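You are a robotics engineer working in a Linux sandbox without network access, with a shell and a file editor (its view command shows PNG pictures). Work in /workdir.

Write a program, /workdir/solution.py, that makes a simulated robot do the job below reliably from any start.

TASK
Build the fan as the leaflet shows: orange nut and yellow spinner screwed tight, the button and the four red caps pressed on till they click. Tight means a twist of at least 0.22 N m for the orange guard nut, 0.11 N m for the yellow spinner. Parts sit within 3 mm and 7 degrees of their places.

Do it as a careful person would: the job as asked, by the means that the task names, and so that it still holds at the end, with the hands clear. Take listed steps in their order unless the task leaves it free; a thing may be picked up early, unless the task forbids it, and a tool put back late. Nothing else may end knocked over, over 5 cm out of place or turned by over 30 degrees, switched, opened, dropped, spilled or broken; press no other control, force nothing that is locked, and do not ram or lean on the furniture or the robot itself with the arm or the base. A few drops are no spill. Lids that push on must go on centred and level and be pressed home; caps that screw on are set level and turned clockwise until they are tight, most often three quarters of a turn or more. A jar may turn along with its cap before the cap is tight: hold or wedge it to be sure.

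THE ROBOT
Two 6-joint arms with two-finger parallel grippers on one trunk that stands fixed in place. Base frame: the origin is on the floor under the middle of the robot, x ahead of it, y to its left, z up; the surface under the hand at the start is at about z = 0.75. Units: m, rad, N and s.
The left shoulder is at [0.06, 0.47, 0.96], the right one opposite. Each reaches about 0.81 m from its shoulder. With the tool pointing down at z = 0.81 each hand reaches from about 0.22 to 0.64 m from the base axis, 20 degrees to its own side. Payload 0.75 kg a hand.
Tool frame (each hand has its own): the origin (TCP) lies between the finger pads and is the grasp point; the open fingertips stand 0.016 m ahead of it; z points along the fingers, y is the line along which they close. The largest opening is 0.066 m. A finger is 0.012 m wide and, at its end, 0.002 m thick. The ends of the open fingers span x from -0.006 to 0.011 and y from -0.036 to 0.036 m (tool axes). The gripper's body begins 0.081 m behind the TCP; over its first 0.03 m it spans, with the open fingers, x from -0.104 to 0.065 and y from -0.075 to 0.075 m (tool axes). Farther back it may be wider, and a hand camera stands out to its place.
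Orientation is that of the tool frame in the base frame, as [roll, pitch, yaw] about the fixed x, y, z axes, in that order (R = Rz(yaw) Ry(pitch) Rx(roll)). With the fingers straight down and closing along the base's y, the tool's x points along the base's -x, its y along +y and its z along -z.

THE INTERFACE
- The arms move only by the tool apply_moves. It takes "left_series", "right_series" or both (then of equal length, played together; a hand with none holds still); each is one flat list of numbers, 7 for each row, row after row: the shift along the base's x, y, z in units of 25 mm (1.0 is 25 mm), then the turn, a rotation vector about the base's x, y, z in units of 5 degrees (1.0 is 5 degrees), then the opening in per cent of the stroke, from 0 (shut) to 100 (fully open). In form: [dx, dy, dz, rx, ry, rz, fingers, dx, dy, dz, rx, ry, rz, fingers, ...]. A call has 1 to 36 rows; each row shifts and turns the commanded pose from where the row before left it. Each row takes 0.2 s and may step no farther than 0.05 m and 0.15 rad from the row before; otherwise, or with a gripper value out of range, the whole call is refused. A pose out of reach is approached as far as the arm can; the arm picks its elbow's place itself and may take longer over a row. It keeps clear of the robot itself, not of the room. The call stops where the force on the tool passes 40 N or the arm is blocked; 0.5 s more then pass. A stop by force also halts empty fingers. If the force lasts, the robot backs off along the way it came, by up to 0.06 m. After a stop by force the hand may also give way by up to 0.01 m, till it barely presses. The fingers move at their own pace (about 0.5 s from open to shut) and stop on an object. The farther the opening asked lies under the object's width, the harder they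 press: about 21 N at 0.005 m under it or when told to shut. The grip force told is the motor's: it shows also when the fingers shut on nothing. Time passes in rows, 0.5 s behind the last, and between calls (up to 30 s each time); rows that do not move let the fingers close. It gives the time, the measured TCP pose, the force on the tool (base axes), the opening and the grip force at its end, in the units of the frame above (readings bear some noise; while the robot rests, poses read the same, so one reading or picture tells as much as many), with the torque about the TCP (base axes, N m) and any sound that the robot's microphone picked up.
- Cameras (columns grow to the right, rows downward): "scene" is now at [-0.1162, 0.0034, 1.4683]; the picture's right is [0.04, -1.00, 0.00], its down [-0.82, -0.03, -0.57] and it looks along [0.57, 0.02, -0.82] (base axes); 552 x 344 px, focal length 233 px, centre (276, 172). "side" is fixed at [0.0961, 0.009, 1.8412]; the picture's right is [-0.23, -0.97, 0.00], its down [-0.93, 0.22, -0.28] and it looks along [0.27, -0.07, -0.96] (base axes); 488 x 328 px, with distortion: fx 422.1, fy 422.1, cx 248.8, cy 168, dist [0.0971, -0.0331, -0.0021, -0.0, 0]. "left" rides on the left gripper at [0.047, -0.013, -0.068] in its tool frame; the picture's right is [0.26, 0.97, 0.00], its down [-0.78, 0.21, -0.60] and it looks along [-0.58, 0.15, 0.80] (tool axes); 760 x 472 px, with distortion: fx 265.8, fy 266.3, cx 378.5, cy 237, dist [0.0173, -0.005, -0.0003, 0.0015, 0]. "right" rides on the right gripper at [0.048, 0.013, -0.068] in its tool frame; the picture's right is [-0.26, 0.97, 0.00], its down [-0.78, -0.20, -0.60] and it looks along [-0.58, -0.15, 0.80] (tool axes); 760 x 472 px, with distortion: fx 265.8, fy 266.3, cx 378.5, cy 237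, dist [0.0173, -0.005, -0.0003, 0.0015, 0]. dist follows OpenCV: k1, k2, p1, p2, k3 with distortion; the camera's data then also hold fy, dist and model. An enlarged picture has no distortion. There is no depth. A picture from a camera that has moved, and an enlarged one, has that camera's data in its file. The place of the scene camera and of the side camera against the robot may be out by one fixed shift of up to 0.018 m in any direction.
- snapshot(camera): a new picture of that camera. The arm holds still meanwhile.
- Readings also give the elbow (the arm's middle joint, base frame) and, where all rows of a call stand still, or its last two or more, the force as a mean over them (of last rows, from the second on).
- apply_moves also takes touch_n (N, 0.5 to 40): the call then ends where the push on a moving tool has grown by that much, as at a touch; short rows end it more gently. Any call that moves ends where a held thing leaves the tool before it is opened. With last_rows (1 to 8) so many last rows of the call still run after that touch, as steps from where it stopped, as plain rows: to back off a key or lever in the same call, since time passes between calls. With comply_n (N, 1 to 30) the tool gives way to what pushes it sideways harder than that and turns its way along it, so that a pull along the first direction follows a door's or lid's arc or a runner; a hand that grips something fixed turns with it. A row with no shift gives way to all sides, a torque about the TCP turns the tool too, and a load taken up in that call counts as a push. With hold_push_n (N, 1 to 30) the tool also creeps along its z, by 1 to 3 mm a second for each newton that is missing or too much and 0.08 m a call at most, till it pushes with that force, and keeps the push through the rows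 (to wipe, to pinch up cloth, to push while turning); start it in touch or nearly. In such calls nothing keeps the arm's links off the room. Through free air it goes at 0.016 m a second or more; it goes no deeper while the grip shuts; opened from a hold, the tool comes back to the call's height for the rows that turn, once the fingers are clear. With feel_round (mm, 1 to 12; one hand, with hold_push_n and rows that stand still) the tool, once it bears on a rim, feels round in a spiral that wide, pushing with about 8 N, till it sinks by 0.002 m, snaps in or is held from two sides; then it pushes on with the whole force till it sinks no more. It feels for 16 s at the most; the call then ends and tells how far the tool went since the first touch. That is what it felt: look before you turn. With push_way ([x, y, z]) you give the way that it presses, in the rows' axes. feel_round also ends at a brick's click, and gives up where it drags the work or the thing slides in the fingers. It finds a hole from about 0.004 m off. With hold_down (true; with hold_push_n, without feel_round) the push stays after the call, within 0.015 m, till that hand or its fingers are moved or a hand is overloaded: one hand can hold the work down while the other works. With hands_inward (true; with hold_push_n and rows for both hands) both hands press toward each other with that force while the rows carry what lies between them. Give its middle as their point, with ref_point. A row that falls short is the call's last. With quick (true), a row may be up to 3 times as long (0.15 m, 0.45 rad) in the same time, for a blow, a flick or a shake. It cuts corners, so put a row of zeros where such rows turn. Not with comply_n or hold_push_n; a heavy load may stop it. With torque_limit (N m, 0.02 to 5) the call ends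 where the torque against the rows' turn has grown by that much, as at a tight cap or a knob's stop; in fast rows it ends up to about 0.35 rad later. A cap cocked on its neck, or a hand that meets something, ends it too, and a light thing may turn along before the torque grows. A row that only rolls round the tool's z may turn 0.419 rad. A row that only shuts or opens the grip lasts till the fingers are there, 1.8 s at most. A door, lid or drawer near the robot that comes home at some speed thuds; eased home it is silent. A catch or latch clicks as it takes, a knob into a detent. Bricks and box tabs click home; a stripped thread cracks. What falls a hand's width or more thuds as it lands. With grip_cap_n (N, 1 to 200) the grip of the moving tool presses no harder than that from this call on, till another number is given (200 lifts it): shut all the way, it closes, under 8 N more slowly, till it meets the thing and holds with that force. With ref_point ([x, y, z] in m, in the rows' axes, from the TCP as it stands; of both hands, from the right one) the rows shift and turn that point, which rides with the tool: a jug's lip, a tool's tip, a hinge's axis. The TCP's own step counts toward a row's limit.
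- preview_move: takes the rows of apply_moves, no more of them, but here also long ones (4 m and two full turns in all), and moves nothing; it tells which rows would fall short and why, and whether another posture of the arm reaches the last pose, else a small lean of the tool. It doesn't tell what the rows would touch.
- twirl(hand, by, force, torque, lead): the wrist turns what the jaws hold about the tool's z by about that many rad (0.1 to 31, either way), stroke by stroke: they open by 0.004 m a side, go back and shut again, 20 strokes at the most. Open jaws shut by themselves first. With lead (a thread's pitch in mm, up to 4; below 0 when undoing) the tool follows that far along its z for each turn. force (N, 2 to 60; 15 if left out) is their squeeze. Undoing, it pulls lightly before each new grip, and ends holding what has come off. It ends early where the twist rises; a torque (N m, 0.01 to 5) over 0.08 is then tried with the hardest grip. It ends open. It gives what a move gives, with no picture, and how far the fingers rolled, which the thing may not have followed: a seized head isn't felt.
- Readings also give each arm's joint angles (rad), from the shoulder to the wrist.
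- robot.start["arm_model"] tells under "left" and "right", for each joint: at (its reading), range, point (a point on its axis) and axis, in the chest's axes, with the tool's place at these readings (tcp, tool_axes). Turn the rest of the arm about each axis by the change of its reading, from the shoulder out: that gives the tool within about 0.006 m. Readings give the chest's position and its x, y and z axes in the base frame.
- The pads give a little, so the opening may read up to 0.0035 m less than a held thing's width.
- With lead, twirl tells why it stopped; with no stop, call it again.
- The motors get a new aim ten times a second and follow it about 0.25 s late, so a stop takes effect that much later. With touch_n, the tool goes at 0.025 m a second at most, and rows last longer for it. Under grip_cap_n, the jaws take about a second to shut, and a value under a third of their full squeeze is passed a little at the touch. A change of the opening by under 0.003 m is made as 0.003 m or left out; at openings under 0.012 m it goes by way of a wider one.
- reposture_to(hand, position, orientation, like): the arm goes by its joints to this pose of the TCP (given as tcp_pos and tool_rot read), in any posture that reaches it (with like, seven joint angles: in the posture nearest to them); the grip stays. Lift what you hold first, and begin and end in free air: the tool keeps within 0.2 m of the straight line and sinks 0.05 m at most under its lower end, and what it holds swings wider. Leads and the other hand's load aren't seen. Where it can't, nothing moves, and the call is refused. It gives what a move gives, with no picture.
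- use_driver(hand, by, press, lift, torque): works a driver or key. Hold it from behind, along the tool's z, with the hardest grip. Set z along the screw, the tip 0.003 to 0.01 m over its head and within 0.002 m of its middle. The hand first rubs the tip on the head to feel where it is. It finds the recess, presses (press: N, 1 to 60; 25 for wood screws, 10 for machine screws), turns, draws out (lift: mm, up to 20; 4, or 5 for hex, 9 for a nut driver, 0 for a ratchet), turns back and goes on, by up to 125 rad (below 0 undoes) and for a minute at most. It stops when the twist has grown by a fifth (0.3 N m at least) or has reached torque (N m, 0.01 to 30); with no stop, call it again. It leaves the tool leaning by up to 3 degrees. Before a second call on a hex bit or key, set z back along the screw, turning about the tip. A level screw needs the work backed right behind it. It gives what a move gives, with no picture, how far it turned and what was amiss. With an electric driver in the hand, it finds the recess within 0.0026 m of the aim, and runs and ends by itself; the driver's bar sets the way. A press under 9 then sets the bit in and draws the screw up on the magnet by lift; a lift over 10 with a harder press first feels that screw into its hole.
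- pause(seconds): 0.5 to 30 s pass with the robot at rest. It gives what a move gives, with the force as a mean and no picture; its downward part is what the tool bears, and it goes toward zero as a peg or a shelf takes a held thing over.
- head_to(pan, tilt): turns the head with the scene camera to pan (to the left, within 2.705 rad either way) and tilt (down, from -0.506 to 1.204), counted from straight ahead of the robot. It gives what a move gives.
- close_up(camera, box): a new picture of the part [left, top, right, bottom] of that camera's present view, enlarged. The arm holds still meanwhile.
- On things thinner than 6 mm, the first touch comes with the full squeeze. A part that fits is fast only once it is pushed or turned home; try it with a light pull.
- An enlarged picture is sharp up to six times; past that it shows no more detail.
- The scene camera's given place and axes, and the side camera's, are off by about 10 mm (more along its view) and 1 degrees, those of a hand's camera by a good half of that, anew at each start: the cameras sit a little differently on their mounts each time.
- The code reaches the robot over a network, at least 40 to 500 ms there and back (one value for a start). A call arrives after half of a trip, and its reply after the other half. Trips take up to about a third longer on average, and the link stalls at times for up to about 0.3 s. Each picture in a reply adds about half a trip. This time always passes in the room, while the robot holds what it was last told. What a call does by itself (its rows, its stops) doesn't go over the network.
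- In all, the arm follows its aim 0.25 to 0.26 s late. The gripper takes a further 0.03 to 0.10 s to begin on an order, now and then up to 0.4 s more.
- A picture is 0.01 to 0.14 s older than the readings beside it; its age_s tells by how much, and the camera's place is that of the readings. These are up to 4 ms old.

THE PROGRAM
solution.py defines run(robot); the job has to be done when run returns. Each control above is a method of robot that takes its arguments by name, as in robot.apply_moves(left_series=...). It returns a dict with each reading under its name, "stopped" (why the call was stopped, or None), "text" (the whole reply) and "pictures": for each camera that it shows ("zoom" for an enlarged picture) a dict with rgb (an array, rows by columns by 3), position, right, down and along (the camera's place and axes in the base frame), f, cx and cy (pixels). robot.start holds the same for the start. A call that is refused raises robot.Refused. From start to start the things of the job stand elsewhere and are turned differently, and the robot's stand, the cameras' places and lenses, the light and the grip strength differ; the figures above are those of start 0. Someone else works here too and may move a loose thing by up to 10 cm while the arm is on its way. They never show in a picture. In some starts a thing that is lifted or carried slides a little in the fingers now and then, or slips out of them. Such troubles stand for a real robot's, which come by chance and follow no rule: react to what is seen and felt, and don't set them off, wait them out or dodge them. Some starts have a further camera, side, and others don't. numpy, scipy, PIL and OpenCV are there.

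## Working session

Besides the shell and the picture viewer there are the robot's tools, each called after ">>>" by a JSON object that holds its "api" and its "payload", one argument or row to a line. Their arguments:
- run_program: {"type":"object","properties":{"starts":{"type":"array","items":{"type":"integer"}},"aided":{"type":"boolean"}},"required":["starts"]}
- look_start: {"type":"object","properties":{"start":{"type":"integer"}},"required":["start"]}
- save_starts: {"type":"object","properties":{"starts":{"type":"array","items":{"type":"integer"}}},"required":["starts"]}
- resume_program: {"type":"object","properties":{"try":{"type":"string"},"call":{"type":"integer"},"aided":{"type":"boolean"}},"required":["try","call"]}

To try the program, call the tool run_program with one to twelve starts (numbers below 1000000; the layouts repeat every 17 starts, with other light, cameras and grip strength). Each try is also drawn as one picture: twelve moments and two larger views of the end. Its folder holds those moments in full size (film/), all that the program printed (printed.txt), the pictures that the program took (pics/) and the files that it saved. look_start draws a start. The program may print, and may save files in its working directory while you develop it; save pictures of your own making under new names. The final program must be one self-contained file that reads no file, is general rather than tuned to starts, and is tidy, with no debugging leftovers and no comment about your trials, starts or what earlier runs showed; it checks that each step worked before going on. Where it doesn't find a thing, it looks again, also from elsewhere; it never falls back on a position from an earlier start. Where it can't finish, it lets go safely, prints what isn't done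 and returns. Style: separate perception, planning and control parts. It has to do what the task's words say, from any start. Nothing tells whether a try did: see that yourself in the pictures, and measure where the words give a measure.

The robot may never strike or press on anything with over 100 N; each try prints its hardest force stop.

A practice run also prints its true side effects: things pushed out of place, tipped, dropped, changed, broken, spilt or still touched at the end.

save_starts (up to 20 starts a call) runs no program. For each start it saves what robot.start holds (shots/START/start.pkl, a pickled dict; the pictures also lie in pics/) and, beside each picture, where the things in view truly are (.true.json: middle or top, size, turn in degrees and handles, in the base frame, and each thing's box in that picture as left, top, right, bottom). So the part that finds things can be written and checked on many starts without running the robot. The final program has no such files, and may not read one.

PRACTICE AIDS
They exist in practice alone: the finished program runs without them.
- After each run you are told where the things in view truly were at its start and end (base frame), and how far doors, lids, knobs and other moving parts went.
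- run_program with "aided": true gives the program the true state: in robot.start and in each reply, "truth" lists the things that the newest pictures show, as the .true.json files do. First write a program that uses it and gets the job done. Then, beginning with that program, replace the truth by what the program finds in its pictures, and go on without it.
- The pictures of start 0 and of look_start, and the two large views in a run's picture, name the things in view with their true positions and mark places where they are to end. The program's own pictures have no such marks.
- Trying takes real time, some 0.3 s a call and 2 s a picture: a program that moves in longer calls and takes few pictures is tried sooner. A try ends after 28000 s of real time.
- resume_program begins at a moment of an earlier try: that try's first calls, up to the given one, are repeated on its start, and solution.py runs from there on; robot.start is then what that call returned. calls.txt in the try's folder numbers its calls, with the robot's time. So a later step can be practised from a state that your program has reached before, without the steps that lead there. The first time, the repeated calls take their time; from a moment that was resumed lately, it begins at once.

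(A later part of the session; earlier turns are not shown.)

```bash
cd /workdir; cat src/h_arm.py dev/h0.py dev/mk0.py dev/off.py
```

```text
# ======================================================================================
# Control: the arms
# ======================================================================================

FULL_OPENING = 66 * MM
SLACK = np.array([5, 11, 5, 3.5, 3, 5]) * 1e-3      # how far friction lets each joint trail its aim
SAG = np.array([0, -11, -13, 0, 0, 0]) * 1e-3        # how far each joint's aim lies from it under the arm's weight
READING_NOISE = np.repeat([0.07 * MM, 1.2e-3], 3)
JOINT_NOISE = 0.5e-3
ROW_UNITS = np.repeat([25 * MM, 5 * DEG], 3)
MOST_ROWS = 36


class Setback(Exception):
    """A step did not go as planned; the caller may look again and retry."""


class Arm:
    """Moves one hand. Poses given to it and by it are true ones: the readings with their errors taken out."""

    def __init__(self, link, side):
        self.link, self.side = link, side
        self.chain = Chain(link.readings, side)
        self.offsets = np.zeros(6)          # true less read joint angles
        self.lead = np.zeros(6)             # by how much each joint's aim is thought to be ahead of it
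        self.fingers = self.opening
        self.aim, self.aim_known = self.chain.forward(self.read_angles() + SAG), False

    def reading(self, name):
        return self.link.readings[f"{self.side}_{name}"]

    def read_angles(self):
        """The joint readings, made finer by the tool's readings."""
        coarse = self.chain.signs * np.array(self.reading("joint angles"))[Chain.MOVING]
        tool = pose(self.reading("tcp_pos"), Rotation.from_euler("xyz", self.reading("tool_rot")).as_matrix())
        slope = self.chain.jacobian(coarse) / READING_NOISE[:, None]
        miss = difference(tool, self.chain.forward(coarse)) / READING_NOISE
        return coarse + np.linalg.solve(slope.T @ slope + np.eye(6) / JOINT_NOISE ** 2, slope.T @ miss)

    @property
    def angles(self):
        return self.read_angles() + self.offsets

    @property
    def tool(self):
        return self.chain.forward(self.angles)

    @property
    def opening(self):
        return self.reading("opening")

    def send(self, steps, **options):
        """Plays steps of the aimed pose, one to a row, and gives the reply."""
        percent = float(np.clip(100 * self.fingers / FULL_OPENING, 0, 100))
        series = [float(x) for step in steps for x in (*(step / ROW_UNITS), percent)]
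        reply = self.link.call("apply_moves", **{self.side + "_series": series}, **options)
        for step in steps:
            self.aim = nudged(self.aim, step)
        if reply["stopped"] or "out of reach" in reply["text"] or "hold_push_n" in options:
            self.aim, self.aim_known = self.chain.forward(self.read_angles() + SAG), False
            self.lead = np.zeros(6)
        return reply

    def learn_aim(self):
        """Sets the aimed pose outright, so that it is known exactly. The hand has to be in free air."""
        if not self.aim_known:
            self.link.call("reposture_to", hand=self.side, position=self.aim[:3, 3].tolist(),
                           orientation=Rotation.from_matrix(self.aim[:3, :3]).as_euler("xyz").tolist(),
                           like=list(self.reading("joint angles")))
            self.aim_known = True

    def follow(self, path, **options):
        """Runs through joint angles, one set to a row, leading each joint by its friction."""
        for first in range(0, len(path), MOST_ROWS):
            previous, lead = self.angles, self.lead
            aims = [self.chain.solve(self.aim)]
            ahead = aims[0] - previous - lead
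            for angles in path[first:first + MOST_ROWS]:
                lead = np.clip(lead + 4 * (angles - previous), -SLACK, SLACK)
                aims.append(angles + lead + ahead)
                previous = angles
            poses = [self.chain.forward(aim) for aim in aims]
            self.lead = lead
            reply = self.send([difference(b, a) for a, b in zip(poses, poses[1:])], **options)
            if reply["stopped"] or "out of reach" in reply["text"]:
                if "touch_n" in options:
                    return reply
                raise Setback(f"the {self.side} arm stopped: {reply['stopped'] or 'out of reach'}")
        return reply

    def roll(self, angle, **options):
        """Turns the last joint alone."""
        count = int(np.ceil(abs(angle) / 0.4))
        return self.send([np.r_[0, 0, 0, self.aim[:3, 2] * angle / count]] * count, **options)

    def rows_for(self, start, end, speed):
        """How many rows a move between joint angles needs at a speed, 1 being the briskest."""
        step = difference(self.chain.forward(end), self.chain.forward(start))
        turn = np.abs(end - start)
        return int(np.ceil(max(length(step[:3]) / 0.03, turn[:3].max() / 0.06, turn[3:].max() / 0.1,
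                               length(step[3:]) / 0.11, 1e-3) / speed))

    def line(self, start, target, speed):
        """Joint angles along a straight line from joint angles to a pose."""
        tool = self.chain.forward(start)
        step, count = difference(target, tool), self.rows_for(start, self.chain.solve(target), speed)
        return [self.chain.solve(nudged(tool, step * k / count)) for k in range(1, count + 1)]

    def arc(self, start, target, speed):
        """Joint angles that change evenly from joint angles to those of a pose."""
        end = self.chain.solve(target)
        count = self.rows_for(start, end, speed) + 1
        while True:
            shares = np.interp(np.arange(count + 1), [0, 1, max(count - 1, 1), count], [0, 0.5, count - 1.5, count - 1])
            path = start + np.outer(shares / shares[-1], end - start)
            poses = [self.chain.forward(q) for q in path]
            if all(length(difference(a, b)[3:]) < 0.125 for a, b in zip(poses, poses[1:])):
                return list(path[1:])
            count += 2

    def move(self, target, speed=0.5, **options):
        return self.follow(self.line(self.angles, target, speed), **options)

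    def nudge(self, step, **options):
        """Shifts the aimed pose by a small step, whatever the hand has reached."""
        before = self.angles
        asked = self.chain.solve(nudged(self.tool, step)) - before
        count = int(np.ceil(max(length(step[:3]) / 0.01, length(step[3:]) / 0.05, 1e-3)))
        reply = self.send([step / count] * count, **options)
        self.lead = np.clip(self.lead + asked - (self.angles - before), -SLACK, SLACK)
        return reply

    def settle(self, target, sideways=0.6 * MM, upright=2 * MM, turn=0.5 * DEG, point=np.zeros(3), tries=10):
        """Creeps to a pose until a point that rides with the tool is where it should be."""
        for _ in range(tries):
            tool = self.tool
            miss, twist = apply(target, point) - apply(tool, point), difference(target, tool)[3:]
            if length(miss[:2]) < sideways and abs(miss[2]) < upright and length(twist) < turn:
                return True
            twist = 0.7 * twist * (length(twist) > 0.7 * turn)
            self.nudge(np.r_[miss * [0.9, 0.9, 0.7] - np.cross(twist, tool[:3, :3] @ point), twist])
        return False

    def creep(self, target, point=np.zeros(3), way=-UP, steered=np.inf, press=9 * MM):
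        """Steps along a way to a pose, keeping a point that rides with the tool on its line.

        It steers for the given distance only, and ends early where the hand has fallen behind its aim
        by press. Gives the distance that is left.
        """
        behind, first = 0.0, apply(self.tool, point)
        while True:
            tool = self.tool
            here = apply(tool, point)
            miss, twist = apply(target, point) - here, difference(target, tool)[3:]
            left = miss @ way
            if left < 0.8 * MM or behind > press:
                return left
            forward = np.clip(0.7 * left, 1.2 * MM, 4 * MM)
            step = np.r_[forward * way, 0, 0, 0]
            if (here - first) @ way < steered:
                twist = 0.5 * twist * (np.abs(twist) > np.array([0.5, 0.5, 0.15]) * DEG)
                step += np.r_[0.6 * (miss - left * way) - np.cross(twist, here - tool[:3, 3]), twist]
            self.nudge(step)
            behind = max(0.0, behind + forward - (apply(self.tool, point) - here) @ way)

    def relax(self):
        """Takes the lead off the joints, so that the hand rests where it is."""
        eased = self.chain.forward(self.chain.solve(self.aim) - self.lead)
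        self.lead = np.zeros(6)
        self.send([difference(eased, self.aim)])

    def set_fingers(self, opening, **options):
        self.fingers = opening
        return self.send([np.zeros(6)] * 2, **options)


class Link:
    """Passes calls to the robot and keeps its newest readings."""

    def __init__(self, robot):
        self.robot, self.readings = robot, robot.start

    def call(self, name, **arguments):
        reply = getattr(self.robot, name)(**arguments)
        if "left_tcp_pos" in reply:
            self.readings = reply
        return reply


import pickle,re
np.set_printoptions(precision=1, suppress=True, linewidth=200)
CAL={'left':(np.array([0.69,0.06,-0.11,-1.6,0.33,-1.18])*DEG,np.r_[np.array([-7.7,6.4,0.85])*MM,np.array([0.35,-0.44,0.2])*DEG]),
     'right':(np.array([0.11,0.42,-0.59,-0.44,0.93,0.70])*DEG,np.r_[np.array([0.5,-1.2,1.4])*MM,np.array([-0.06,-0.07,0.05])*DEG])}
GAINS=@GAINS@
class DLink(Link):
    def __init__(s,robot): super().__init__(robot); s.log=[]
    def call(s,name,**k):
        r=super().call(name,**k); s.log.append((name,k,r)); return r
    def save(s): pickle.dump((s.robot.start,s.log),open('log.pkl','wb'))
def extra(r):
    return ' / '.join(l for l in r['text'].split('\n') if not re.match(r'(time_s|left_|right_|chest|head|(left|right) joints)',l))
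def rep(tag,a,r=None):
    T=a.tool; print(tag,len(a.link.log),T[:3,3]*1000,'o%.0f g%.0f'%(a.opening*1000,a.reading('finger_force')),a.reading('ft_force'),a.reading('torque'),extra(r) if r else '')
def setup(robot):
    link=DLink(robot); arms=[]; print(list(robot.start)[:60] if 'arm_model' not in robot.start else 'model there')
    if 'left_tcp_pos' not in robot.start: link.call('pause',seconds=.5)
    link.readings={**link.readings,**@ST@}
    for h in ('left','right'):
        a=Arm(link,h); a.offsets=CAL[h][0]; a.M0=NOM[h]; a.mount=nudged(a.M0,CAL[h][1]); arms.append(a)
    return link,*arms
NOM={k:np.array(v) for k,v in @NOM@.items()}
def box_for(P,size):
    u=378.5+265.8*P[0]/P[2]; w=237+265.8*P[1]/P[2]; h=min(max(265.8*size/P[2]/2,40),235); W=h*760/472
    u=np.clip(u,W,760-W); w=np.clip(w,h,472-h)
    return [int(u-W),int(w-h),int(u+W),int(w+h)]
def shoot(a,P=None,size=None):
    if P is None: return View(a.link.call('snapshot',camera=a.side)['pictures'][a.side],np.array(GAINS[a.side]))
    return View(a.link.call('close_up',camera=a.side,box=box_for(apply(inverse(a.tool@a.mount),P),size))['pictures']['zoom'],np.array(GAINS[a.side]))
def locate(a,views,kind,W,shift=3*MM,tilt=.02,turn=.05,others=(),reach=4*MM,tag=''):
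    C=a.tool@a.mount; g=inverse(C)@W
    oth=[(finger_mesh(a.opening),inverse(a.mount))]+[(k.mesh,inverse(C)@w) for k,w in others]
    f=fit_shape(views,kind.mesh,g,spread(shift,tilt,turn if kind.period else 1e-4,g[:3,2]),oth,reach); W2=C@f.place; H=inverse(a.tool)@W2
    print('  ',tag,kind.name,'%.2f/%d'%(f.share,f.count),W2[:3,3]*1000,'ax',W2[:2,2]/DEG,'yaw %.1f'%(heading(W2[:3,0])/DEG),'hand',H[:3,3]*1000,H[:2,2]/DEG)
    return W2
def tips(P,R): return pose(np.array(P)-R@np.array([3.6,0,16])*MM,R)
def go(a,T,speed=1): a.follow(a.arc(a.angles,T,speed))
def up(T,h): return shifted(T,UP*h)
def descend(a,T,h,step=4*MM,point=np.zeros(3)):
    for k in np.arange(h-step,-1e-6,-step) if h>0 else []:
        G=up(T,k); a.nudge(np.r_[apply(G,point)-apply(a.tool,point),0,0,0])
def pick(a,kind,W,R,z,width,size=.06):
    G=tips(W[:3,3]+UP*z,R); a.fingers=min(.066,width+.03)
    go(a,up(G,.07)); a.move(up(G,.04)); W=locate(a,[shoot(a,W[:3,3]+UP*kind.height/2,size)],kind,W)
    G=tips(W[:3,3]+UP*z,R); a.move(up(G,.008)); a.settle(G,upright=1*MM); rep('at',a); a.set_fingers(0); rep('shut',a); H=inverse(a.tool)@W
    a.move(up(G,.05)); W=locate(a,[shoot(a,(a.tool@H)[:3,3]+UP*kind.height/2,size)],kind,a.tool@H,tilt=.1); return inverse(a.tool)@W
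def put(a,kind,H,W,width):
    G=W@inverse(H); go(a,up(G,.06)); a.move(up(G,.008)); a.settle(G,upright=1*MM,sideways=2*MM,turn=.02); rep('put',a); a.set_fingers(min(.066,width+.02)); a.move(up(G,.06))

def held(a,views,kind,H,slack=1.0,others=()):
    g=inverse(a.mount)@H; Rm=a.mount[:3,:3].T; C=a.tool@a.mount
    sd=np.r_[np.array([2,.4,2])*MM*slack,np.array([1,4,2 if kind.period else .01])*DEG*slack]
    if kind in (REAR,): sd=np.r_[np.array([5,2,8])*MM,np.array([6,6,3])*DEG]
    B=np.kron(np.eye(2),Rm); cov=B@np.diag(sd**2)@B.T
    f=fit_shape(views,kind.mesh,g,cov,[(finger_mesh(a.opening),inverse(a.mount))]+[(k.mesh,inverse(C)@w) for k,w in others],(3 if kind is not REAR else 10)*MM*slack); H=a.mount@f.place
    print('   held',kind.name,'%.2f/%d'%(f.share,f.count),H[:3,3]*1000,H[:2,2]/DEG); return H
def seat(S,H,yaw,period=0):
    G=S@inverse(H); d=wrap(yaw-heading(np.cross(G[:3,1],UP)))
    if period: d=round(d/period)*period
    return S@pose(rotation=rot_z(d))@inverse(H)
def pick(a,kind,W,R,z,width,size=.06,gap=.016):
    G=tips(W[:3,3]+UP*z,R); a.fingers=min(.066,width+gap)
    go(a,up(G,.07)); a.move(up(G,.04)); W=locate(a,[shoot(a,W[:3,3]+UP*kind.height/2,size)],kind,W,tilt=.003)
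    G=tips(W[:3,3]+UP*z,R); a.move(up(G,.02)); a.settle(up(G,.016),turn=.015,upright=3*MM); descend(a,G,.016); rep('at',a); a.set_fingers(0); rep('shut',a); H=inverse(a.tool)@W; H[1,3]=0
    a.move(up(G,.05)); return held(a,[shoot(a,(a.tool@H)[:3,3]+UP*kind.height/2,size)],kind,H)
def put(a,kind,H,W,width,yaw):
    G=seat(W,H,yaw); go(a,up(G,.06)); a.move(up(G,.008)); descend(a,G,.008); rep('put',a); a.set_fingers(min(.066,width+.02)); a.move(up(G,.06))
def miss(a,pt,S): return (apply(a.tool,pt)-S[:3,3])*1000

def side(link,box=(130,110,330,260)): link.call('close_up',camera='side',box=list(box))
def yaw_from(a,P): return heading(np.array(P)-a.chain.shoulder)
def along(T,d): return T@pose([0,0,d])
def land(a,pt,P,tol=.5*MM,tries=6,lift=.02):
    v=np.r_[UP*lift,0,0,0]; gain=1
    for k in range(tries):
        e=P-apply(a.tool,pt)
        if k and length(e[:2])<tol and abs(e[2])<3*MM: break
        c=np.r_[e*gain,0,0,0]; a.send([v/2,v/2+c,0*v,-v*.4,-v*.35,-v*.25]); gain=.7
    print('landed',k,(apply(a.tool,pt)-P)*1000)
def sink(a,pt,P,depth,step=3*MM,lag=8*MM):
    z=apply(a.tool,pt)[2]; out=[]
    while True:
        e=P-apply(a.tool,pt); a.send([np.r_[e[:2]*.5,-step,0,0,0]]); z-=step; now=apply(a.tool,pt); out.append(((now-P)*1000).round(1).tolist())
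        if now[2]-z>lag or now[2]<P[2]-depth: break
    print('sink',out)
def tru(link,cam,*names):
    r=link.call('close_up',camera=cam,box=[130,110,330,260] if cam=='side' else [180,110,580,360]); tr=r['truth']; tr=tr['things'] if isinstance(tr,dict) else tr
    return ' | '.join(f"{t['name']} {np.round(np.array(t['centre'])*1000,1)} {t.get('yaw')}" for t in tr if any(n in t['name'] for n in names))
def roll(a,pt,by,lead=0,row=.14,**k):
    T=a.tool; P=apply(T,pt); n=int(np.ceil(abs(by)/row)); path=[]; q=a.angles
    for i in range(1,n+1):
        t=by*i/n; Rr=rot_z(-t)@T[:3,:3]; q2=a.chain.solve(pose(P-UP*lead*t/2/np.pi-Rr@pt,Rr)); q2[5]=q[5]+wrap(q2[5]-q[5]); q=q2; path.append(q)
    return a.follow(path,**k)
def spin(a,by,row=.4,**k):
    n=int(np.ceil(abs(by)/row)); return a.send([np.r_[0,0,0,a.axis*by/n]]*n,**k)
def tz(a): return float(np.dot(a.reading('torque'),a.tool[:3,2]))
def pick(a,kind,W,R,z,width,size=.06,gap=.02,x=3.6,others=()):
    gr=lambda W:pose(W[:3,3]+UP*z-R@np.array([x,0,16])*MM,R)
    a.learn_aim(); G=gr(W); a.fingers=min(.066,width+gap)
    go(a,along(G,-.16)); a.move(along(G,-.035)); W=locate(a,[shoot(a,W[:3,3]+UP*kind.height/2,size)],kind,W,tilt=.003,shift=5*MM,reach=6*MM,others=others)
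    G=gr(W); a.creep(G,way=R[:,2]); print('at',difference(a.tool,G)[:3]*1e3); a.set_fingers(0,grip_cap_n=200); H=inverse(a.tool)@W; H[1,3]=0
    a.move(along(G,-.05)); return held(a,[shoot(a,(a.tool@H)[:3,3]+UP*kind.height/2,size)],kind,H)
def insert(a,pt,G,S,hover,depth):
    """G: tool pose with the part's underside at the tip S"""
    for k in range(4):
        a.creep(up(G,hover),pt); e=miss(a,pt,S); print('hover',e)
        if length(e[:2])<.6: break
        a.move(up(G,hover+.02)); a.move(up(G,hover+.011))
    left=a.creep(up(G,-depth-.004),pt,steered=hover); print('in',miss(a,pt,S),a.reading('ft_force')); return left
def put(a,H,W,width,yaw):
    G=seat(W,H,yaw); go(a,up(G,.05)); a.move(up(G,.012)); a.creep(up(G,-.001),H[:3,3]); a.set_fingers(min(.066,width+.02)); a.move(along(G,-.06))
exec(open('/workdir/dev/cal16.py').read())
st0=pickle.load(open('runs/008_start16/log.pkl','rb'))[0]
G={k:v.round(3).tolist() for k,v in mat_gains(st0,[.445,.01]).items()}
N={h:(inverse(readpose(st0,h))@View(st0['pictures'][h]).told).tolist() for h in ('left','right')}
def plain(x):
    if isinstance(x,dict): return {k:plain(v) for k,v in x.items()}
    return np.asarray(x).tolist()
ST={k:plain(st0[k]) for k in ('arm_model','chest position','chest axes')}
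s=open('dev/h0.py').read().replace('@GAINS@',repr(G)).replace('@NOM@',repr(N)).replace('@ST@',repr(ST))
open('dev/h0x.py','w').write(s); print(G)
import sys,pickle,glob,json,os,time
for f in sorted(glob.glob('/workdir/src/[a-z]_*.py')):
    exec(compile(open(f).read(),f,'exec'))
np.set_printoptions(precision=3,suppress=True,linewidth=200)
def draw(view,items,scale=1):
    im=np.clip(view.rgb,0,255).astype(np.uint8)[:,:,::-1].copy()
    im=cv2.resize(im,None,fx=scale,fy=scale,interpolation=cv2.INTER_CUBIC)
    for px,col in items:
        for p in px:
            if np.abs(p).max()<5000: cv2.circle(im,tuple(np.round(((p+.5)*scale-.5)*16).astype(int).tolist()),14,col,-1,cv2.LINE_AA,4)
    return im
def montage(ims,cols,out='/workdir/tmp/m.png',scale=1):
    ims=[cv2.resize(i,None,fx=scale,fy=scale,interpolation=cv2.INTER_AREA) for i in ims]
    H=max(i.shape[0] for i in ims); W=max(i.shape[1] for i in ims); rows=(len(ims)+cols-1)//cols
    M=np.zeros((rows*H,cols*W,3),np.uint8)
    for k,i in enumerate(ims): M[k//cols*H:k//cols*H+i.shape[0],k%cols*W:k%cols*W+i.shape[1]]=i
    cv2.imwrite(out,M)
def load_views(run,gains):
    st,log=pickle.load(open(run+'/log.pkl','rb')); out=[]; last=st; 
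    for n,k,r in log:
        if n=='snapshot': out.append(dict(cam=k['camera'],read=last,views=[View(r['pictures'][k['camera']],gains[k['camera']])]))
        elif n=='close_up' and out: out[-1]['views'].append(View(r['pictures']['zoom'],gains[k['camera']]))
        else: last=r
    return st,out
def mat_gains(st,B):
    G={}
    for c in ('left','right','scene'):
        v=View(st['pictures'][c]); g=np.mgrid[-.13:.13:30j,-.37:.37:70j].reshape(2,-1).T
        px=v.project(apply(inverse(v.told),np.c_[g+B[:2],np.full(len(g),.757)])); px=px[v.inside(px)]
        col=v.colours(px[None])[0]; col=col[col.mean(1)>55]; G[c]=MAT_COLOUR/np.median(col,0)
    return G
```

```bash
cd /workdir; for f in p1 p2 p3 p4 p9 p10 p12 p13 p14 p15 p16 p17 cal16 lay; do echo "#### $f"; cat dev/$f.py; done
```

```text
#### p1
def run(robot):
    link,L,R=setup(robot)
    try:
        go(L,pose([0.3,0.33,1.05],DOWN)); go(R,pose([0.33,-0.1,0.98],facing(1.0)))
        H=pick(R,CAP,pose([.313,.028,.757]),facing(1.0),5*MM,.016)
        put(R,CAP,H,pose([.33,-.33,.757]),.016,.5)
        H=pick(R,BUTTON,pose([.328,-.014,.757]),facing(0.3),5*MM,.022)
        F=pose([.486,.0105,.757],rot_z(np.pi)); S=pose(apply(F,PEG))
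        G=seat(S,H,1.4); go(R,up(G,.05)); R.move(up(G,.02)); R.settle(up(G,.016),turn=.015)
        v=[shoot(R),shoot(R,S[:3,3]+UP*.018,.06)]
        H=held(R,v[1:],BUTTON,H,.5); B=R.tool@H
        F=locate(R,v,FOOT,F,others=[(BUTTON,B)],tilt=.005); S=pose(apply(F,PEG)); G=seat(S,H,1.4); pt=H[:3,3]
        R.settle(up(G,.016),point=pt,turn=.015); rep('hover',R); print('miss',miss(R,pt,S))
        for k in (14,12,10,8,6,4):
            R.nudge(np.r_[S[:3,3]+UP*k*MM-apply(R.tool,pt),0,0,0]); print('miss',miss(R,pt,S),R.reading('ft_force'))
        for f in (5,10,15,22):
            r=R.send([np.zeros(6)]*8,hold_push_n=f); rep('push%d'%f,R,r); print('miss',miss(R,pt,S))
        held(R,[shoot(R,S[:3,3]+UP*.01,.06)],BUTTON,H)
        R.lead*=0; R.set_fingers(.05); R.move(up(G,.05)); v=[shoot(R),shoot(R,S[:3,3]+UP*.01,.06)]; B=locate(R,v[1:],BUTTON,S,tilt=.003); F=locate(R,v,FOOT,F,others=[(BUTTON,B)],tilt=.005); print((inverse(F)@B)[:3,3]*1000)
    finally: link.save()
#### p2
def run(robot):
    link,L,R=setup(robot)
    try:
        F=pose([.4848,.0093,.756],rot_z(np.pi)); oth=lambda F:[(BUTTON,F@pose([.1,0,.022]))]
        R.fingers=.05; R.move(shifted(R.tool,[-.04,-.06,.07]))
        P=apply(F,[0,0,.103]); Rr=facing(yaw_from(R,P),30*DEG); G=pose(P-Rr@np.array([3.6,0,6])*MM,Rr)
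        go(R,up(along(G,-.06),.03)); R.move(along(G,-.04))
        F=locate(R,[shoot(R)],FOOT,F,others=oth(F),tilt=.005)
        P=apply(F,[0,0,.106]); G=pose(P-Rr@np.array([3.6,0,6])*MM,Rr)
        R.move(along(G,-.008)); R.settle(G,upright=1*MM,turn=.02); rep('at',R); side(link)
        F=locate(R,[shoot(R)],FOOT,F,others=oth(F),tilt=.005)
        R.set_fingers(0); rep('shut',R); H=inverse(R.tool)@F
        r=link.call('pause',seconds=1); rep('pause',R,r)
        for k in range(3):
            r=R.move(up(R.tool,.01)); rep('lift',R,r); F=locate(R,[shoot(R)],FOOT,R.tool@H,others=oth(F),tilt=.1,reach=10*MM); H=inverse(R.tool)@F
        r=link.call('pause',seconds=1); rep('pause',R,r); side(link)
        F2=pose([.40,-.035,.757],rot_z(np.pi+.1)); G=F2@inverse(H)
        r=R.move(up(G,.02)); rep('moved',R,r); F=locate(R,[shoot(R)],FOOT,R.tool@H,others=oth(F),tilt=.1,reach=10*MM); H=inverse(R.tool)@F;  G=F2@inverse(H)
        R.move(up(G,.008)); descend(R,G,.008); rep('down',R); R.set_fingers(.05); R.move(along(G,-.06)); locate(R,[shoot(R)],FOOT,F2,others=oth(F2),tilt=.005); side(link)
    finally: link.save()
#### p3
def run(robot):
    link,L,R=setup(robot)
    try:
        F=pose([.4854,.0093,.756],rot_z(np.pi)); oth=lambda F:[(BUTTON,F@pose([.1,0,.022]))]
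        R.fingers=0; H=inverse(R.tool)@F; T0=R.tool
        for k in range(7):
            r=R.send([np.r_[0,0,.0075,0,0,0]]*2+[np.zeros(6)]*3); rep('lift',R,r)
            if r['stopped'] or R.tool[2,3]>T0[2,3]+.01: break
        F=locate(R,[shoot(R)],FOOT,R.tool@H,others=oth(F),tilt=.1,reach=10*MM); side(link)
    finally: link.save()
#### p4
def run(robot):
    link,L,R=setup(robot)
    try:
        F=pose([.410,-.030,.756],rot_z(-176*DEG)); oth=lambda F:[(BUTTON,F@pose([.1,0,.022]))]
        R.set_fingers(.05); R.move(along(R.tool,-.08)); go(R,pose([.3,-.25,.98],facing(1.0,.4)))
        W=pose([.5,.31,.757]); grasp=lambda W:W@tips([0,.0855,.031],facing(0))
        L.fingers=.03; G=grasp(W); go(L,up(G,.08)); L.move(up(G,.04)); W=locate(L,[shoot(L)],REAR,W,tilt=.005,reach=6*MM); G=grasp(W)
        L.move(up(G,.02)); L.settle(up(G,.016),turn=.015,upright=3*MM); descend(L,G,.016); rep('at',L); L.set_fingers(0); rep('shut',L); H=inverse(L.tool)@W
        L.move(up(G,.05)); H=held(L,[shoot(L)],REAR,H); rep('lifted',L)
        L.move(up(G,.2))
        S=F@pose([0,0,.095]); G=seat(S,H,0,np.pi/2); go(L,up(G,.085),.7); L.settle(up(G,.075),point=H[:3,3],turn=.01); 
        for h in (.075,.03):
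            v=[shoot(L),shoot(L,S[:3,3]+UP*h*.7,.1)]; H=held(L,v,REAR,H); B=L.tool@H
            F=locate(L,v,FOOT,F,others=[(REAR,B)]+oth(F),tilt=.005); S=F@pose([0,0,.095]); G=seat(S,H,0,np.pi/2); pt=H[:3,3]
            print('miss',miss(L,pt,S)); 
            v=[shoot(R),shoot(R,S[:3,3]+UP*h*.7,.1)]; B2=locate(R,v,REAR,B,tilt=.02,others=[(FOOT,F)]); F2=locate(R,v,FOOT,F,others=[(REAR,B2)]+oth(F),tilt=.005); print('R miss',(B2[:3,3]-apply(F2,[0,0,.095]))*1000)
            if h>.05: L.move(up(G,.04)); L.settle(up(G,.03),point=pt,turn=.01)
        L.settle(up(G,.026),point=pt,turn=.01,upright=3*MM)
        for k in (22,18,14,11,8,5,2,0,-3):
            L.nudge(np.r_[S[:3,3]+UP*k*MM-apply(L.tool,pt),0,0,0]); print('miss',miss(L,pt,S),L.reading('ft_force'))
        v=[shoot(L),shoot(L,S[:3,3],.1)]; H=held(L,v,REAR,H); print('miss',miss(L,H[:3,3],S))
        L.set_fingers(.025); L.move(up(L.tool,.04))
        v=[shoot(R),shoot(R,S[:3,3],.1)]; B2=locate(R,v,REAR,S,tilt=.02,others=[(FOOT,F)]); F2=locate(R,v,FOOT,F,others=[(REAR,B2)]+oth(F),tilt=.005); print('R miss',difference(B2,F2@pose([0,0,.095]))*[1e3,1e3,1e3,57,57,57])
        shoot(L); shoot(L,S[:3,3],.06)
    finally: link.save()
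#### p9
def run(robot):
    link,L,R=setup(robot)
    try:
        F=pose([.411,-.031,.757],rot_z(-175.7*DEG)); B=pose([.4103,-.0314,.8501],rot_z(-175.5*DEG)); S=B@pose([0,0,.0175]); H=pose(np.array([1.8,-.1,18.2])*MM,DOWN); pt=H[:3,3]; R.fingers=0
        land(R,pt,S[:3,3]+UP*.012)
        v=[shoot(R),shoot(R,S[:3,3],.08)]; H=held(R,v[1:],NUT,H,.5); N=R.tool@H
        B=locate(R,v,REAR,B,others=[(NUT,N),(FOOT,F)],tilt=.005); S=B@pose([0,0,.0175]); pt=H[:3,3]
        land(R,pt,S[:3,3]+UP*.008,.4*MM)
        sink(R,pt,S[:3,3],.02); rep('sunk',R)
        H=held(R,[shoot(R,S[:3,3],.08)],NUT,H); shoot(L,S[:3,3],.08)
    finally: link.save()
#### p10
def run(robot):
    link,L,R=setup(robot)
    try:
        F=pose([.411,-.031,.757],rot_z(-175.7*DEG)); B=pose([.4103,-.0314,.8501],rot_z(-175.5*DEG)); S=B@pose([0,0,.0175]); H=pose(np.array([1.8,0,18.2])*MM); pt=H[:3,3]; R.fingers=0
        R.send([np.r_[0,0,8*MM,0,0,0]]); R.set_fingers(.066); R.move(up(R.tool,.01)); R.learn_aim(); R.roll(-2.6-R.angles[5])
        N=S@pose([0,0,-.009]); G=None
        for stroke in range(9):
            if G is None or length(difference(G,R.tool)[:2])>2*MM or abs(G[2,3]-R.tool[2,3])>2.5*MM:
                N=locate(R,[shoot(R,N[:3,3],.08)],NUT,N,tilt=.003)
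                G=pose([*N[:2,3],B[2,3]+.0031+.0065+.016],rot_between(R.tool[:3,2],-UP)@R.tool[:3,:3]); R.move(up(G,.035)); R.move(up(G,.012)); R.creep(G); R.relax()
            R.set_fingers(0,grip_cap_n=6); print('grip',R.tool[:3,3]*1e3,R.tool[:2,2]/DEG); out=[]
            for k in range(4):
                R.roll(1.3); out.append(round(tz(R),2))
                if out[-1]<-.2: break
            print('roll',len(link.log),R.tool[:3,3]*1e3,R.tool[:2,2]/DEG,out,tru(link,'right','nut','foot'))
            if out[-1]<-.2: return
            R.set_fingers(.066); R.roll(-5.2)
    finally: link.save()
#### p12
def run(robot):
    link,L,R=setup(robot); R.fingers=0
    try:
        q0=R.angles[5]
        for s in (-1,-1,-1,-1,1,1,1,1,1):
            out=[]
            for j in range(6):
                r=R.roll(.03*s); out.append((round(tz(R),2),round((R.angles[5]-q0)*1e3),*(['heard'] if 'heard' in r['text'] else [])))
            print(out,tru(link,'right','spinner'))
    finally: link.save()
#### p13
def run(robot):
    link,L,R=setup(robot); R.fingers=0
    try:
        R.set_fingers(.066); R.move(up(R.tool,.07)); R.learn_aim(); go(R,pose([.3,-.3,1.0],facing(.6)))
        F=pose([.404,-.034,.757],rot_z(168*DEG)); B=F@pose([0,0,.095]); N=F@pose([0,0,.098]); t=20*DEG
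        W=pose([.37,.165,.757]); H=pick(L,PROPELLER,W,facing(yaw_from(L,W[:3,3]),t),.019,.032,.16); L.move(up(L.tool,.15)); pt=H[:3,3]
        y=yaw_from(L,F[:3,3]); S=F@pose([0,0,.156]); G=seat(S,H,y); go(L,up(G,.045),.7); L.creep(up(G,.02),pt)
        v=[shoot(L),shoot(L,S[:3,3],.12)]; H=held(L,v,PROPELLER,H,.5); pt=H[:3,3]; P=L.tool@H
        B=locate(L,v,REAR,B,others=[(PROPELLER,P),(NUT,N),(FOOT,F)],tilt=.005,shift=5*MM); S=B@pose([0,0,.061]); G=seat(S,H,y)
        N=locate(L,v,NUT,B@pose([0,0,.0031]),others=[(PROPELLER,P)],tilt=.005)
        insert(L,pt,G,S,.005,.039); shoot(L,S[:3,3],.12); print(tru(link,'left','prop','foot','rear'))
    finally: link.save()
#### p14
def run(robot):
    link,L,R=setup(robot); L.fingers=0
    try:
        L.set_fingers(.05); L.move(up(L.tool,.06)); L.learn_aim(); go(L,pose([.3,.25,1.0],facing(-.8,.3)))
        F=pose([.404,-.034,.757],rot_z(167*DEG)); B=F@pose([0,0,.095]); N=F@pose([0,0,.098]); P=F@pose([0,0,.117],rot_z(0))
        W=pose([.35,-.153,.757]); H=pick(R,SPINNER,W,facing(85*DEG,35*DEG),.008,.027,.06,gap=.014); W=pose([.43,-.22,.757]); put(R,H,W,.027,85*DEG); R.move(up(R.tool,.1))
        H=pick(R,SPINNER,W,facing(2.8),.006,.027,.06,x=.5); R.move(up(R.tool,.14)); pt=H[:3,3]
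        y=yaw_from(R,F[:3,3]); S=F@pose([0,0,.156]); G=seat(S,H,y+2.5); go(R,up(G,.028),.7); R.creep(up(G,.012),pt)
        v=[shoot(R),shoot(R,S[:3,3],.08)]; H=held(R,v[1:],SPINNER,H,.5); pt=H[:3,3]; Sp=R.tool@H
        P=locate(R,v,PROPELLER,P,others=[(SPINNER,Sp)],tilt=.005,turn=.2)
        B=locate(R,v,REAR,B,others=[(PROPELLER,P),(SPINNER,Sp),(NUT,N),(FOOT,F)],tilt=.005,shift=5*MM); S=pose(apply(P,[0,0,.039])); G=seat(S,H,y+2.5)
        insert(R,pt,G,S,.005,.011); shoot(R,S[:3,3],.08); print(R.angles,tru(link,'right','prop','foot','spinner'))
    finally: link.save()
#### p15
def run(robot):
    link,L,R=setup(robot); R.fingers=0
    try:
        R.send([np.r_[0,0,8*MM,0,0,0]]); R.set_fingers(.045); R.move(up(R.tool,.005)); R.learn_aim()
        N=pose([.404,-.0338,.906]); G=None; top=.8722+.028
        for stroke in range(10):
            if G is None or length(difference(G,R.tool)[:2])>2*MM or abs(G[2,3]-R.tool[2,3])>2.5*MM:
                N=locate(R,[shoot(R,N[:3,3],.08)],SPINNER,N,tilt=.003)
                G=pose([*N[:2,3],top+.0065+.016],rot_between(R.tool[:3,2],-UP)@R.tool[:3,:3]); R.move(up(G,.03)); R.move(up(G,.012)); R.creep(G); R.relax()
            R.set_fingers(0,grip_cap_n=5); print('grip',R.tool[:3,3]*1e3,R.tool[:2,2]/DEG); out=[]
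            for k in range(4):
                R.roll(1.3); out.append(round(tz(R),2))
                if out[-1]<-.2: break
            print('roll',len(link.log),R.tool[:3,3]*1e3,R.tool[:2,2]/DEG,out,tru(link,'right','spinner','foot','prop'))
            if out[-1]<-.2: return
            R.set_fingers(.045); R.roll(-5.2)
    finally: link.save()
#### p16
def run(robot):
    link,L,R=setup(robot); R.fingers=0
    try:
        R.set_fingers(.045); R.move(shifted(R.tool,[-.01,-.01,.05])); R.learn_aim(); go(R,pose([.35,-.3,1.0],facing(.5)))
        F=pose([.401,-.048,.756],rot_z(158*DEG)); B=F@pose([0,0,.095]); P=F@pose([0,0,.117],rot_z(1*DEG)); Sp=F@pose([0,0,.145]); t=12*DEG
        W=pose([.539,-.327,.757],rot_z(-7.3*DEG)); y=yaw_from(R,F[:3,3]); y0=yaw_from(R,W[:3,3]); d=wrap(158*DEG+7.3*DEG-(y-y0),np.pi/2); print('d',d/DEG)
        H=pick(R,FRONT,W,facing(y0-d/2,t),.046,.04,.3); R.move(shifted(R.tool,[-.04,0,.17])); pt=H[:3,3]
        S=B@pose([0,0,.0548]); G=seat(S,H,y,np.pi/2); go(R,up(G,.045),.7); R.creep(up(G,.018),pt)
        v=[shoot(R)]; H=held(R,v,FRONT,H,1); pt=H[:3,3]; Fr=R.tool@H
        B=locate(R,v,REAR,B,others=[(PROPELLER,P),(FRONT,Fr),(FOOT,F)],tilt=.005,shift=5*MM); S=B@pose([0,0,.0548]); G=seat(S,H,y,np.pi/2)
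        insert(R,pt,G,S,.005,.0128); print(difference(R.tool,G)[3:]/DEG); shoot(R); print(R.angles,tru(link,'right','guard','foot')); shoot(L,S[:3,3],.22)
    finally: link.save()
#### p17
def run(robot):
    link,L,R=setup(robot); R.fingers=0
    try:
        R.set_fingers(.06); R.move(shifted(R.tool,[-.01,-.01,.04])); R.learn_aim(); go(R,pose([.3,-.3,1.0],facing(.5)))
        F=pose([.4014,-.0485,.7555],rot_z(158*DEG)); B=F@pose([0,0,.095]); Fr=B@pose([0,0,.0421]); cloud=np.vstack([apply(Fr,FRONT.cloud),apply(F,FOOT.cloud)])
        for k,(W,t) in enumerate(((pose([.376,-.272,.757]),20),(pose([.306,-.22,.757]),12),(pose([.327,-.331,.757]),0),(pose([.387,-.426,.75]),0))):
            pin=(2,3,0,1)[k]; t*=DEG
            H=pick(R,CAP,W,facing(yaw_from(R,W[:3,3]),t),.007,.016,.05); R.move(up(R.tool,.17)); pt=H[:3,3]
            S=B@on_pin_circle(PIN_ANGLES[pin])@pose([0,0,.0548]); y0=yaw_from(R,S[:3,3])
            opts=[(room(R.chain,up(seat(S,H,y0+d),-.009),.022,cloud)-.002*abs(d),y0+d) for d in np.arange(-2,2,.1) if R.chain.reaches(up(seat(S,H,y0+d),.025))]
            r,y=max(opts); print('room',r*1e3,(y-y0)/DEG); G=seat(S,H,y); go(R,up(G,.075),.7); R.move(up(G,.025)); R.creep(up(G,.012),pt)
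            v=[shoot(R),shoot(R,S[:3,3],.06)]; H=held(R,v[1:],CAP,H,.5); pt=H[:3,3]; C=R.tool@H
            Fr2=locate(R,v,FRONT,Fr,others=[(CAP,C),(REAR,B)],tilt=.005); B2=locate(R,v,REAR,B,others=[(FRONT,Fr2),(CAP,C)],tilt=.005)
            S=B2@on_pin_circle(PIN_ANGLES[pin])@pose([0,0,.0548]); S2=Fr2@on_pin_circle(PIN_ANGLES[pin])@pose([0,0,.0127]); print('pin',S[:3,3]*1e3,S2[:3,3]*1e3); G=seat(S,H,y)
            insert(R,pt,G,S,.005,.0088)
            for j in range(12):
                r=R.send([np.r_[0,0,-5*MM,0,0,0]]); print('  push',miss(R,pt,S),R.reading('ft_force'),extra(r)[-40:] if 'heard' in r['text'] else '')
                if 'heard' in r['text']: break
            R.send([np.r_[0,0,10*MM,0,0,0]]*((j+4)//2)); held(R,[shoot(R,S[:3,3],.06)],CAP,H); R.set_fingers(.024); R.move(up(G,.08)); print(tru(link,'right','foot'))
    finally: link.save()
#### cal16
exec(open('/workdir/dev/geo.py').read())
def readpose(r,h): return pose(r[h+'_tcp_pos'],Rotation.from_euler('xyz',r[h+'_tool_rot']).as_matrix())
CAL={'left':(np.array([0.69,0.06,-0.11,-1.6,0.33,-1.18])*DEG,np.r_[np.array([-8.0,6.1,0.9])*MM,np.array([0.47,-0.46,-0.09])*DEG]),
     'right':(np.array([0.11,0.42,-0.59,-0.44,0.93,0.70])*DEG,np.r_[np.array([0.8,-0.9,1.4])*MM,np.array([-0.21,-0.06,0.04])*DEG])}
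def campose(st,s,CAL=CAL):
    h=s['cam']; ch=Chain(st,h); M0=inverse(readpose(st,h))@View(st['pictures'][h]).told
    q=ch.solve(s['views'][0].told@inverse(M0))
    return ch.forward(q+CAL[h][0])@nudged(M0,CAL[h][1])
def rectify(v,C,O,ex,ey,w,h,res=4):
    g=np.mgrid[0:int(h*res),0:int(w*res)]
    P=O+((g[1]/res-w/2)[...,None]*np.array(ex)+(h/2-g[0]/res)[...,None]*np.array(ey))*MM
    px=v.project(apply(inverse(C),P.reshape(-1,3))).reshape(*P.shape[:2],2)
    im=np.clip(v.colours(px),0,255).astype(np.uint8)[:,:,::-1].copy(); im[~v.inside(px)]=0
    for k in range(-int(w/20),int(w/20)+1):
        x=int((w/2+k*10)*res); im[:,max(0,min(x,im.shape[1]-1))]=im[:,max(0,min(x,im.shape[1]-1))]*0.7+(np.array([0,0,76]) if k%5==0 else 0)
    for k in range(-int(h/20),int(h/20)+1):
        y=int((h/2+k*10)*res); y=max(0,min(y,im.shape[0]-1)); im[y]=im[y]*0.7+(np.array([0,0,76]) if k%5==0 else 0)
    return im
def bundle2(S,build,P,free,Cs,W,iters=4,reach=1.5*MM,others=lambda s:(),sd=(.5*MM,.1*DEG),wsd=[2*MM,2*MM,.3*MM,.002,.002,.1],edges=None):
    """camera poses Cs with priors, common world pose W"""
    P=dict(P); C0=list(Cs); Cs=list(Cs); W0=W; nf=len(free); edges=edges or find_edges
    for it in range(iters):
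        mesh=build(P); obs=[]
        for i,s in enumerate(S):
            for v in s['views']:
                pl=inverse(Cs[i])@W; o=outline_of(v,mesh,pl,others(s),most=900)
                if len(o.edges)<5: continue
                pts,px,n=o.locate(mesh,pl)
                off,cl=edges(o,px,n,int(max(2,reach*v.f/np.median(pts[:,2]))))
                obs.append((i,o,px+off[:,None]*n,cl))
        for inner in range(4):
            mesh=build(P); alt=[build({**P,k:P[k]+0.01}) for k in free]
            n=nf+6*len(S)+6; A=np.eye(n)*1e-3; b=np.zeros(n); allm=[]; E=np.eye(6)*1e-5
            for i,o,t,cl in obs:
                pl=inverse(Cs[i])@W; m,J,no=edge_terms(o,mesh,pl,t)
                G=np.array([(m-edge_terms(o,a,pl,t)[0])/0.01 for a in alt]).reshape(nf,len(m)).T
                JC=np.array([difference(inverse(nudged(Cs[i],e))@W,pl)/1e-5 for e in E]).T
                JW=np.array([difference(inverse(Cs[i])@nudged(W,e),pl)/1e-5 for e in E]).T
                w=cl/(1+(m/(no*(4 if it<iters-2 else 2)))**2)**2/no**2*0.3
                idx=np.r_[np.arange(nf),nf+6*i+np.arange(6),n-6+np.arange(6)]; JJ=np.c_[G,J@JC,J@JW]
                A[np.ix_(idx,idx)]+=JJ.T@(JJ*w[:,None]); b[idx]+=JJ.T@(w*m); allm.append((m/no)[cl>.5])
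            A[np.arange(nf),np.arange(nf)]+=1.0
            for i in range(len(S)):
                idx=nf+6*i+np.arange(6); w=1/np.repeat(sd,3)**2; A[idx,idx]+=w; b[idx]+=w*difference(C0[i],Cs[i])
            idx=n-6+np.arange(6); w=1/np.array(wsd)**2; A[idx,idx]+=w; b[idx]+=w*difference(W0,W)
            x=np.linalg.solve(A,b)
            for k,d in zip(free,x): P[k]+=d
            for i in range(len(S)): Cs[i]=nudged(Cs[i],x[nf+6*i:][:6])
            W=nudged(W,x[-6:])
    s_=np.sqrt(np.diag(np.linalg.inv(A)))
    print('med',np.median(np.abs(np.concatenate(allm))),' '.join(f'{k}={P[k]:.2f}({s:.2f})' for k,s in zip(free,s_)))
    print('W',difference(W,W0)*[1e3,1e3,1e3,57,57,57],'cam rms',np.sqrt(np.mean([difference(a,b)**2 for a,b in zip(Cs,C0)],0))*[1e3,1e3,1e3,57,57,57])
    return P,[inverse(c)@W for c in Cs],W
def grad_edges(o,px,n,reach):
    off,cl=find_edges(o,px,n,reach)
    steps=np.arange(-reach-1,reach+2); line=px[:,None]+steps[None,:,None]*n[:,None]; side=(n[:,::-1]*[1,-1])[:,None]
    rgb=sum(o.view.colours(line+k*side) for k in (-1.2,0,1.2))/3; ch=np.linalg.norm(rgb[:,2:]-rgb[:,:-2],axis=2)
    k=np.argmax(ch*(1-.5*(steps[1:-1]/(reach+1))**2),1); st=o.inner==STEEL
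    off[st]=steps[1:-1][k][st]; cl[st]=np.clip(ch.max(1)/40,0,1)[st]
    return off,cl
#### lay
exec(open('/workdir/dev/off.py').read())
def truth(k):
    T={}
    for f in sorted(glob.glob(f'shots/{k}/pics/*.true.json')):
        D={}
        for t in json.load(open(f))['things']: D.setdefault(t['name'],[]).append(t)
        for n in D:
            if len(D[n])>len(T.get(n,[])): T[n]=D[n]
    return T
def shaft(t):
    a=(t['yaw']-90)*DEG; return np.array(t['centre'])-level(a)*0.0293,a
if __name__=='__main__':
    im=np.full((1500,1800,3),255,np.uint8)
    for k in range(17):
        T={}
        for s in (k+34,k+17,k): 
            for n,v in truth(s).items():
                if len(v)>=len(T.get(n,[])): T[n]=v
        d=lambda p,s:np.hypot(p[0]-.06,p[1]-s*.47)
        S,a=shaft(T['fan foot with motor'][0]); b=T['fan parts board'][0]['centre']
        row=f"{k:2d} board {b[0]:.3f},{b[1]:.3f} shaft {S[0]:.2f},{S[1]:.2f} toe {wrap(a)/DEG:4.0f} L{d(S,1):.2f} R{d(S,-1):.2f}"
        for n in ('rear guard','blue propeller','front guard','orange guard nut','black push button','yellow spinner'):
            p=T[n][0]['centre']; row+=f" |{n.split()[-1][:3]} L{d(p,1):.2f} R{d(p,-1):.2f}"
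        row+=' caps R'+','.join(f"{d(t['centre'],-1):.2f}" for t in T['red guard cap']); print(row)
        ox,oy=k%4*450+225,k//4*300+390
        P=lambda p:(int(ox-p[1]*400),int(oy-p[0]*500*.8-40))
        cv2.rectangle(im,P((b[0]-.155,b[1]-.4)),P((b[0]+.155,b[1]+.4)),(200,180,160),-1)
        for s in (1,-1):
            for r,c in ((.46,(0,0,0)),(.55,(150,150,150))):
                pts=[P((.06+r*np.cos(t),s*.47+r*np.sin(t))) for t in np.linspace(-s*1.2,s*.1,30)]; cv2.polylines(im,[np.array(pts)],False,c)
        for n,r,c in (('rear guard',.088,(0,160,0)),('blue propeller',.071,(255,150,0)),('front guard',.088,(0,90,0)),('orange guard nut',.024,(0,120,255)),('black push button',.011,(0,0,0)),('yellow spinner',.0135,(0,220,220)),('red guard cap',.008,(0,0,255))):
            for t in T[n]: cv2.circle(im,P(t['centre']),int(r*400),c,-1)
        cv2.fillPoly(im,[np.array([P(S+rot_z(a)@p) for p in FOOT.mesh.points[44:66]])],(235,245,250)); cv2.circle(im,P(S),3,(0,0,0),-1)
        if 'desk fan leaflet' in T:
            t=T['desk fan leaflet'][0]; cv2.polylines(im,[np.array([P(np.array(t['centre'])+rot_z(t['yaw']*DEG)@[x*.21,y*.0965,0]) for x,y in ((1,1),(1,-1),(-1,-1),(-1,1))])],True,(200,0,200))
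        cv2.putText(im,str(k),(ox-210,oy-330),0,.7,(0,0,0),2)
    cv2.imwrite('tmp/m.png',im)
```

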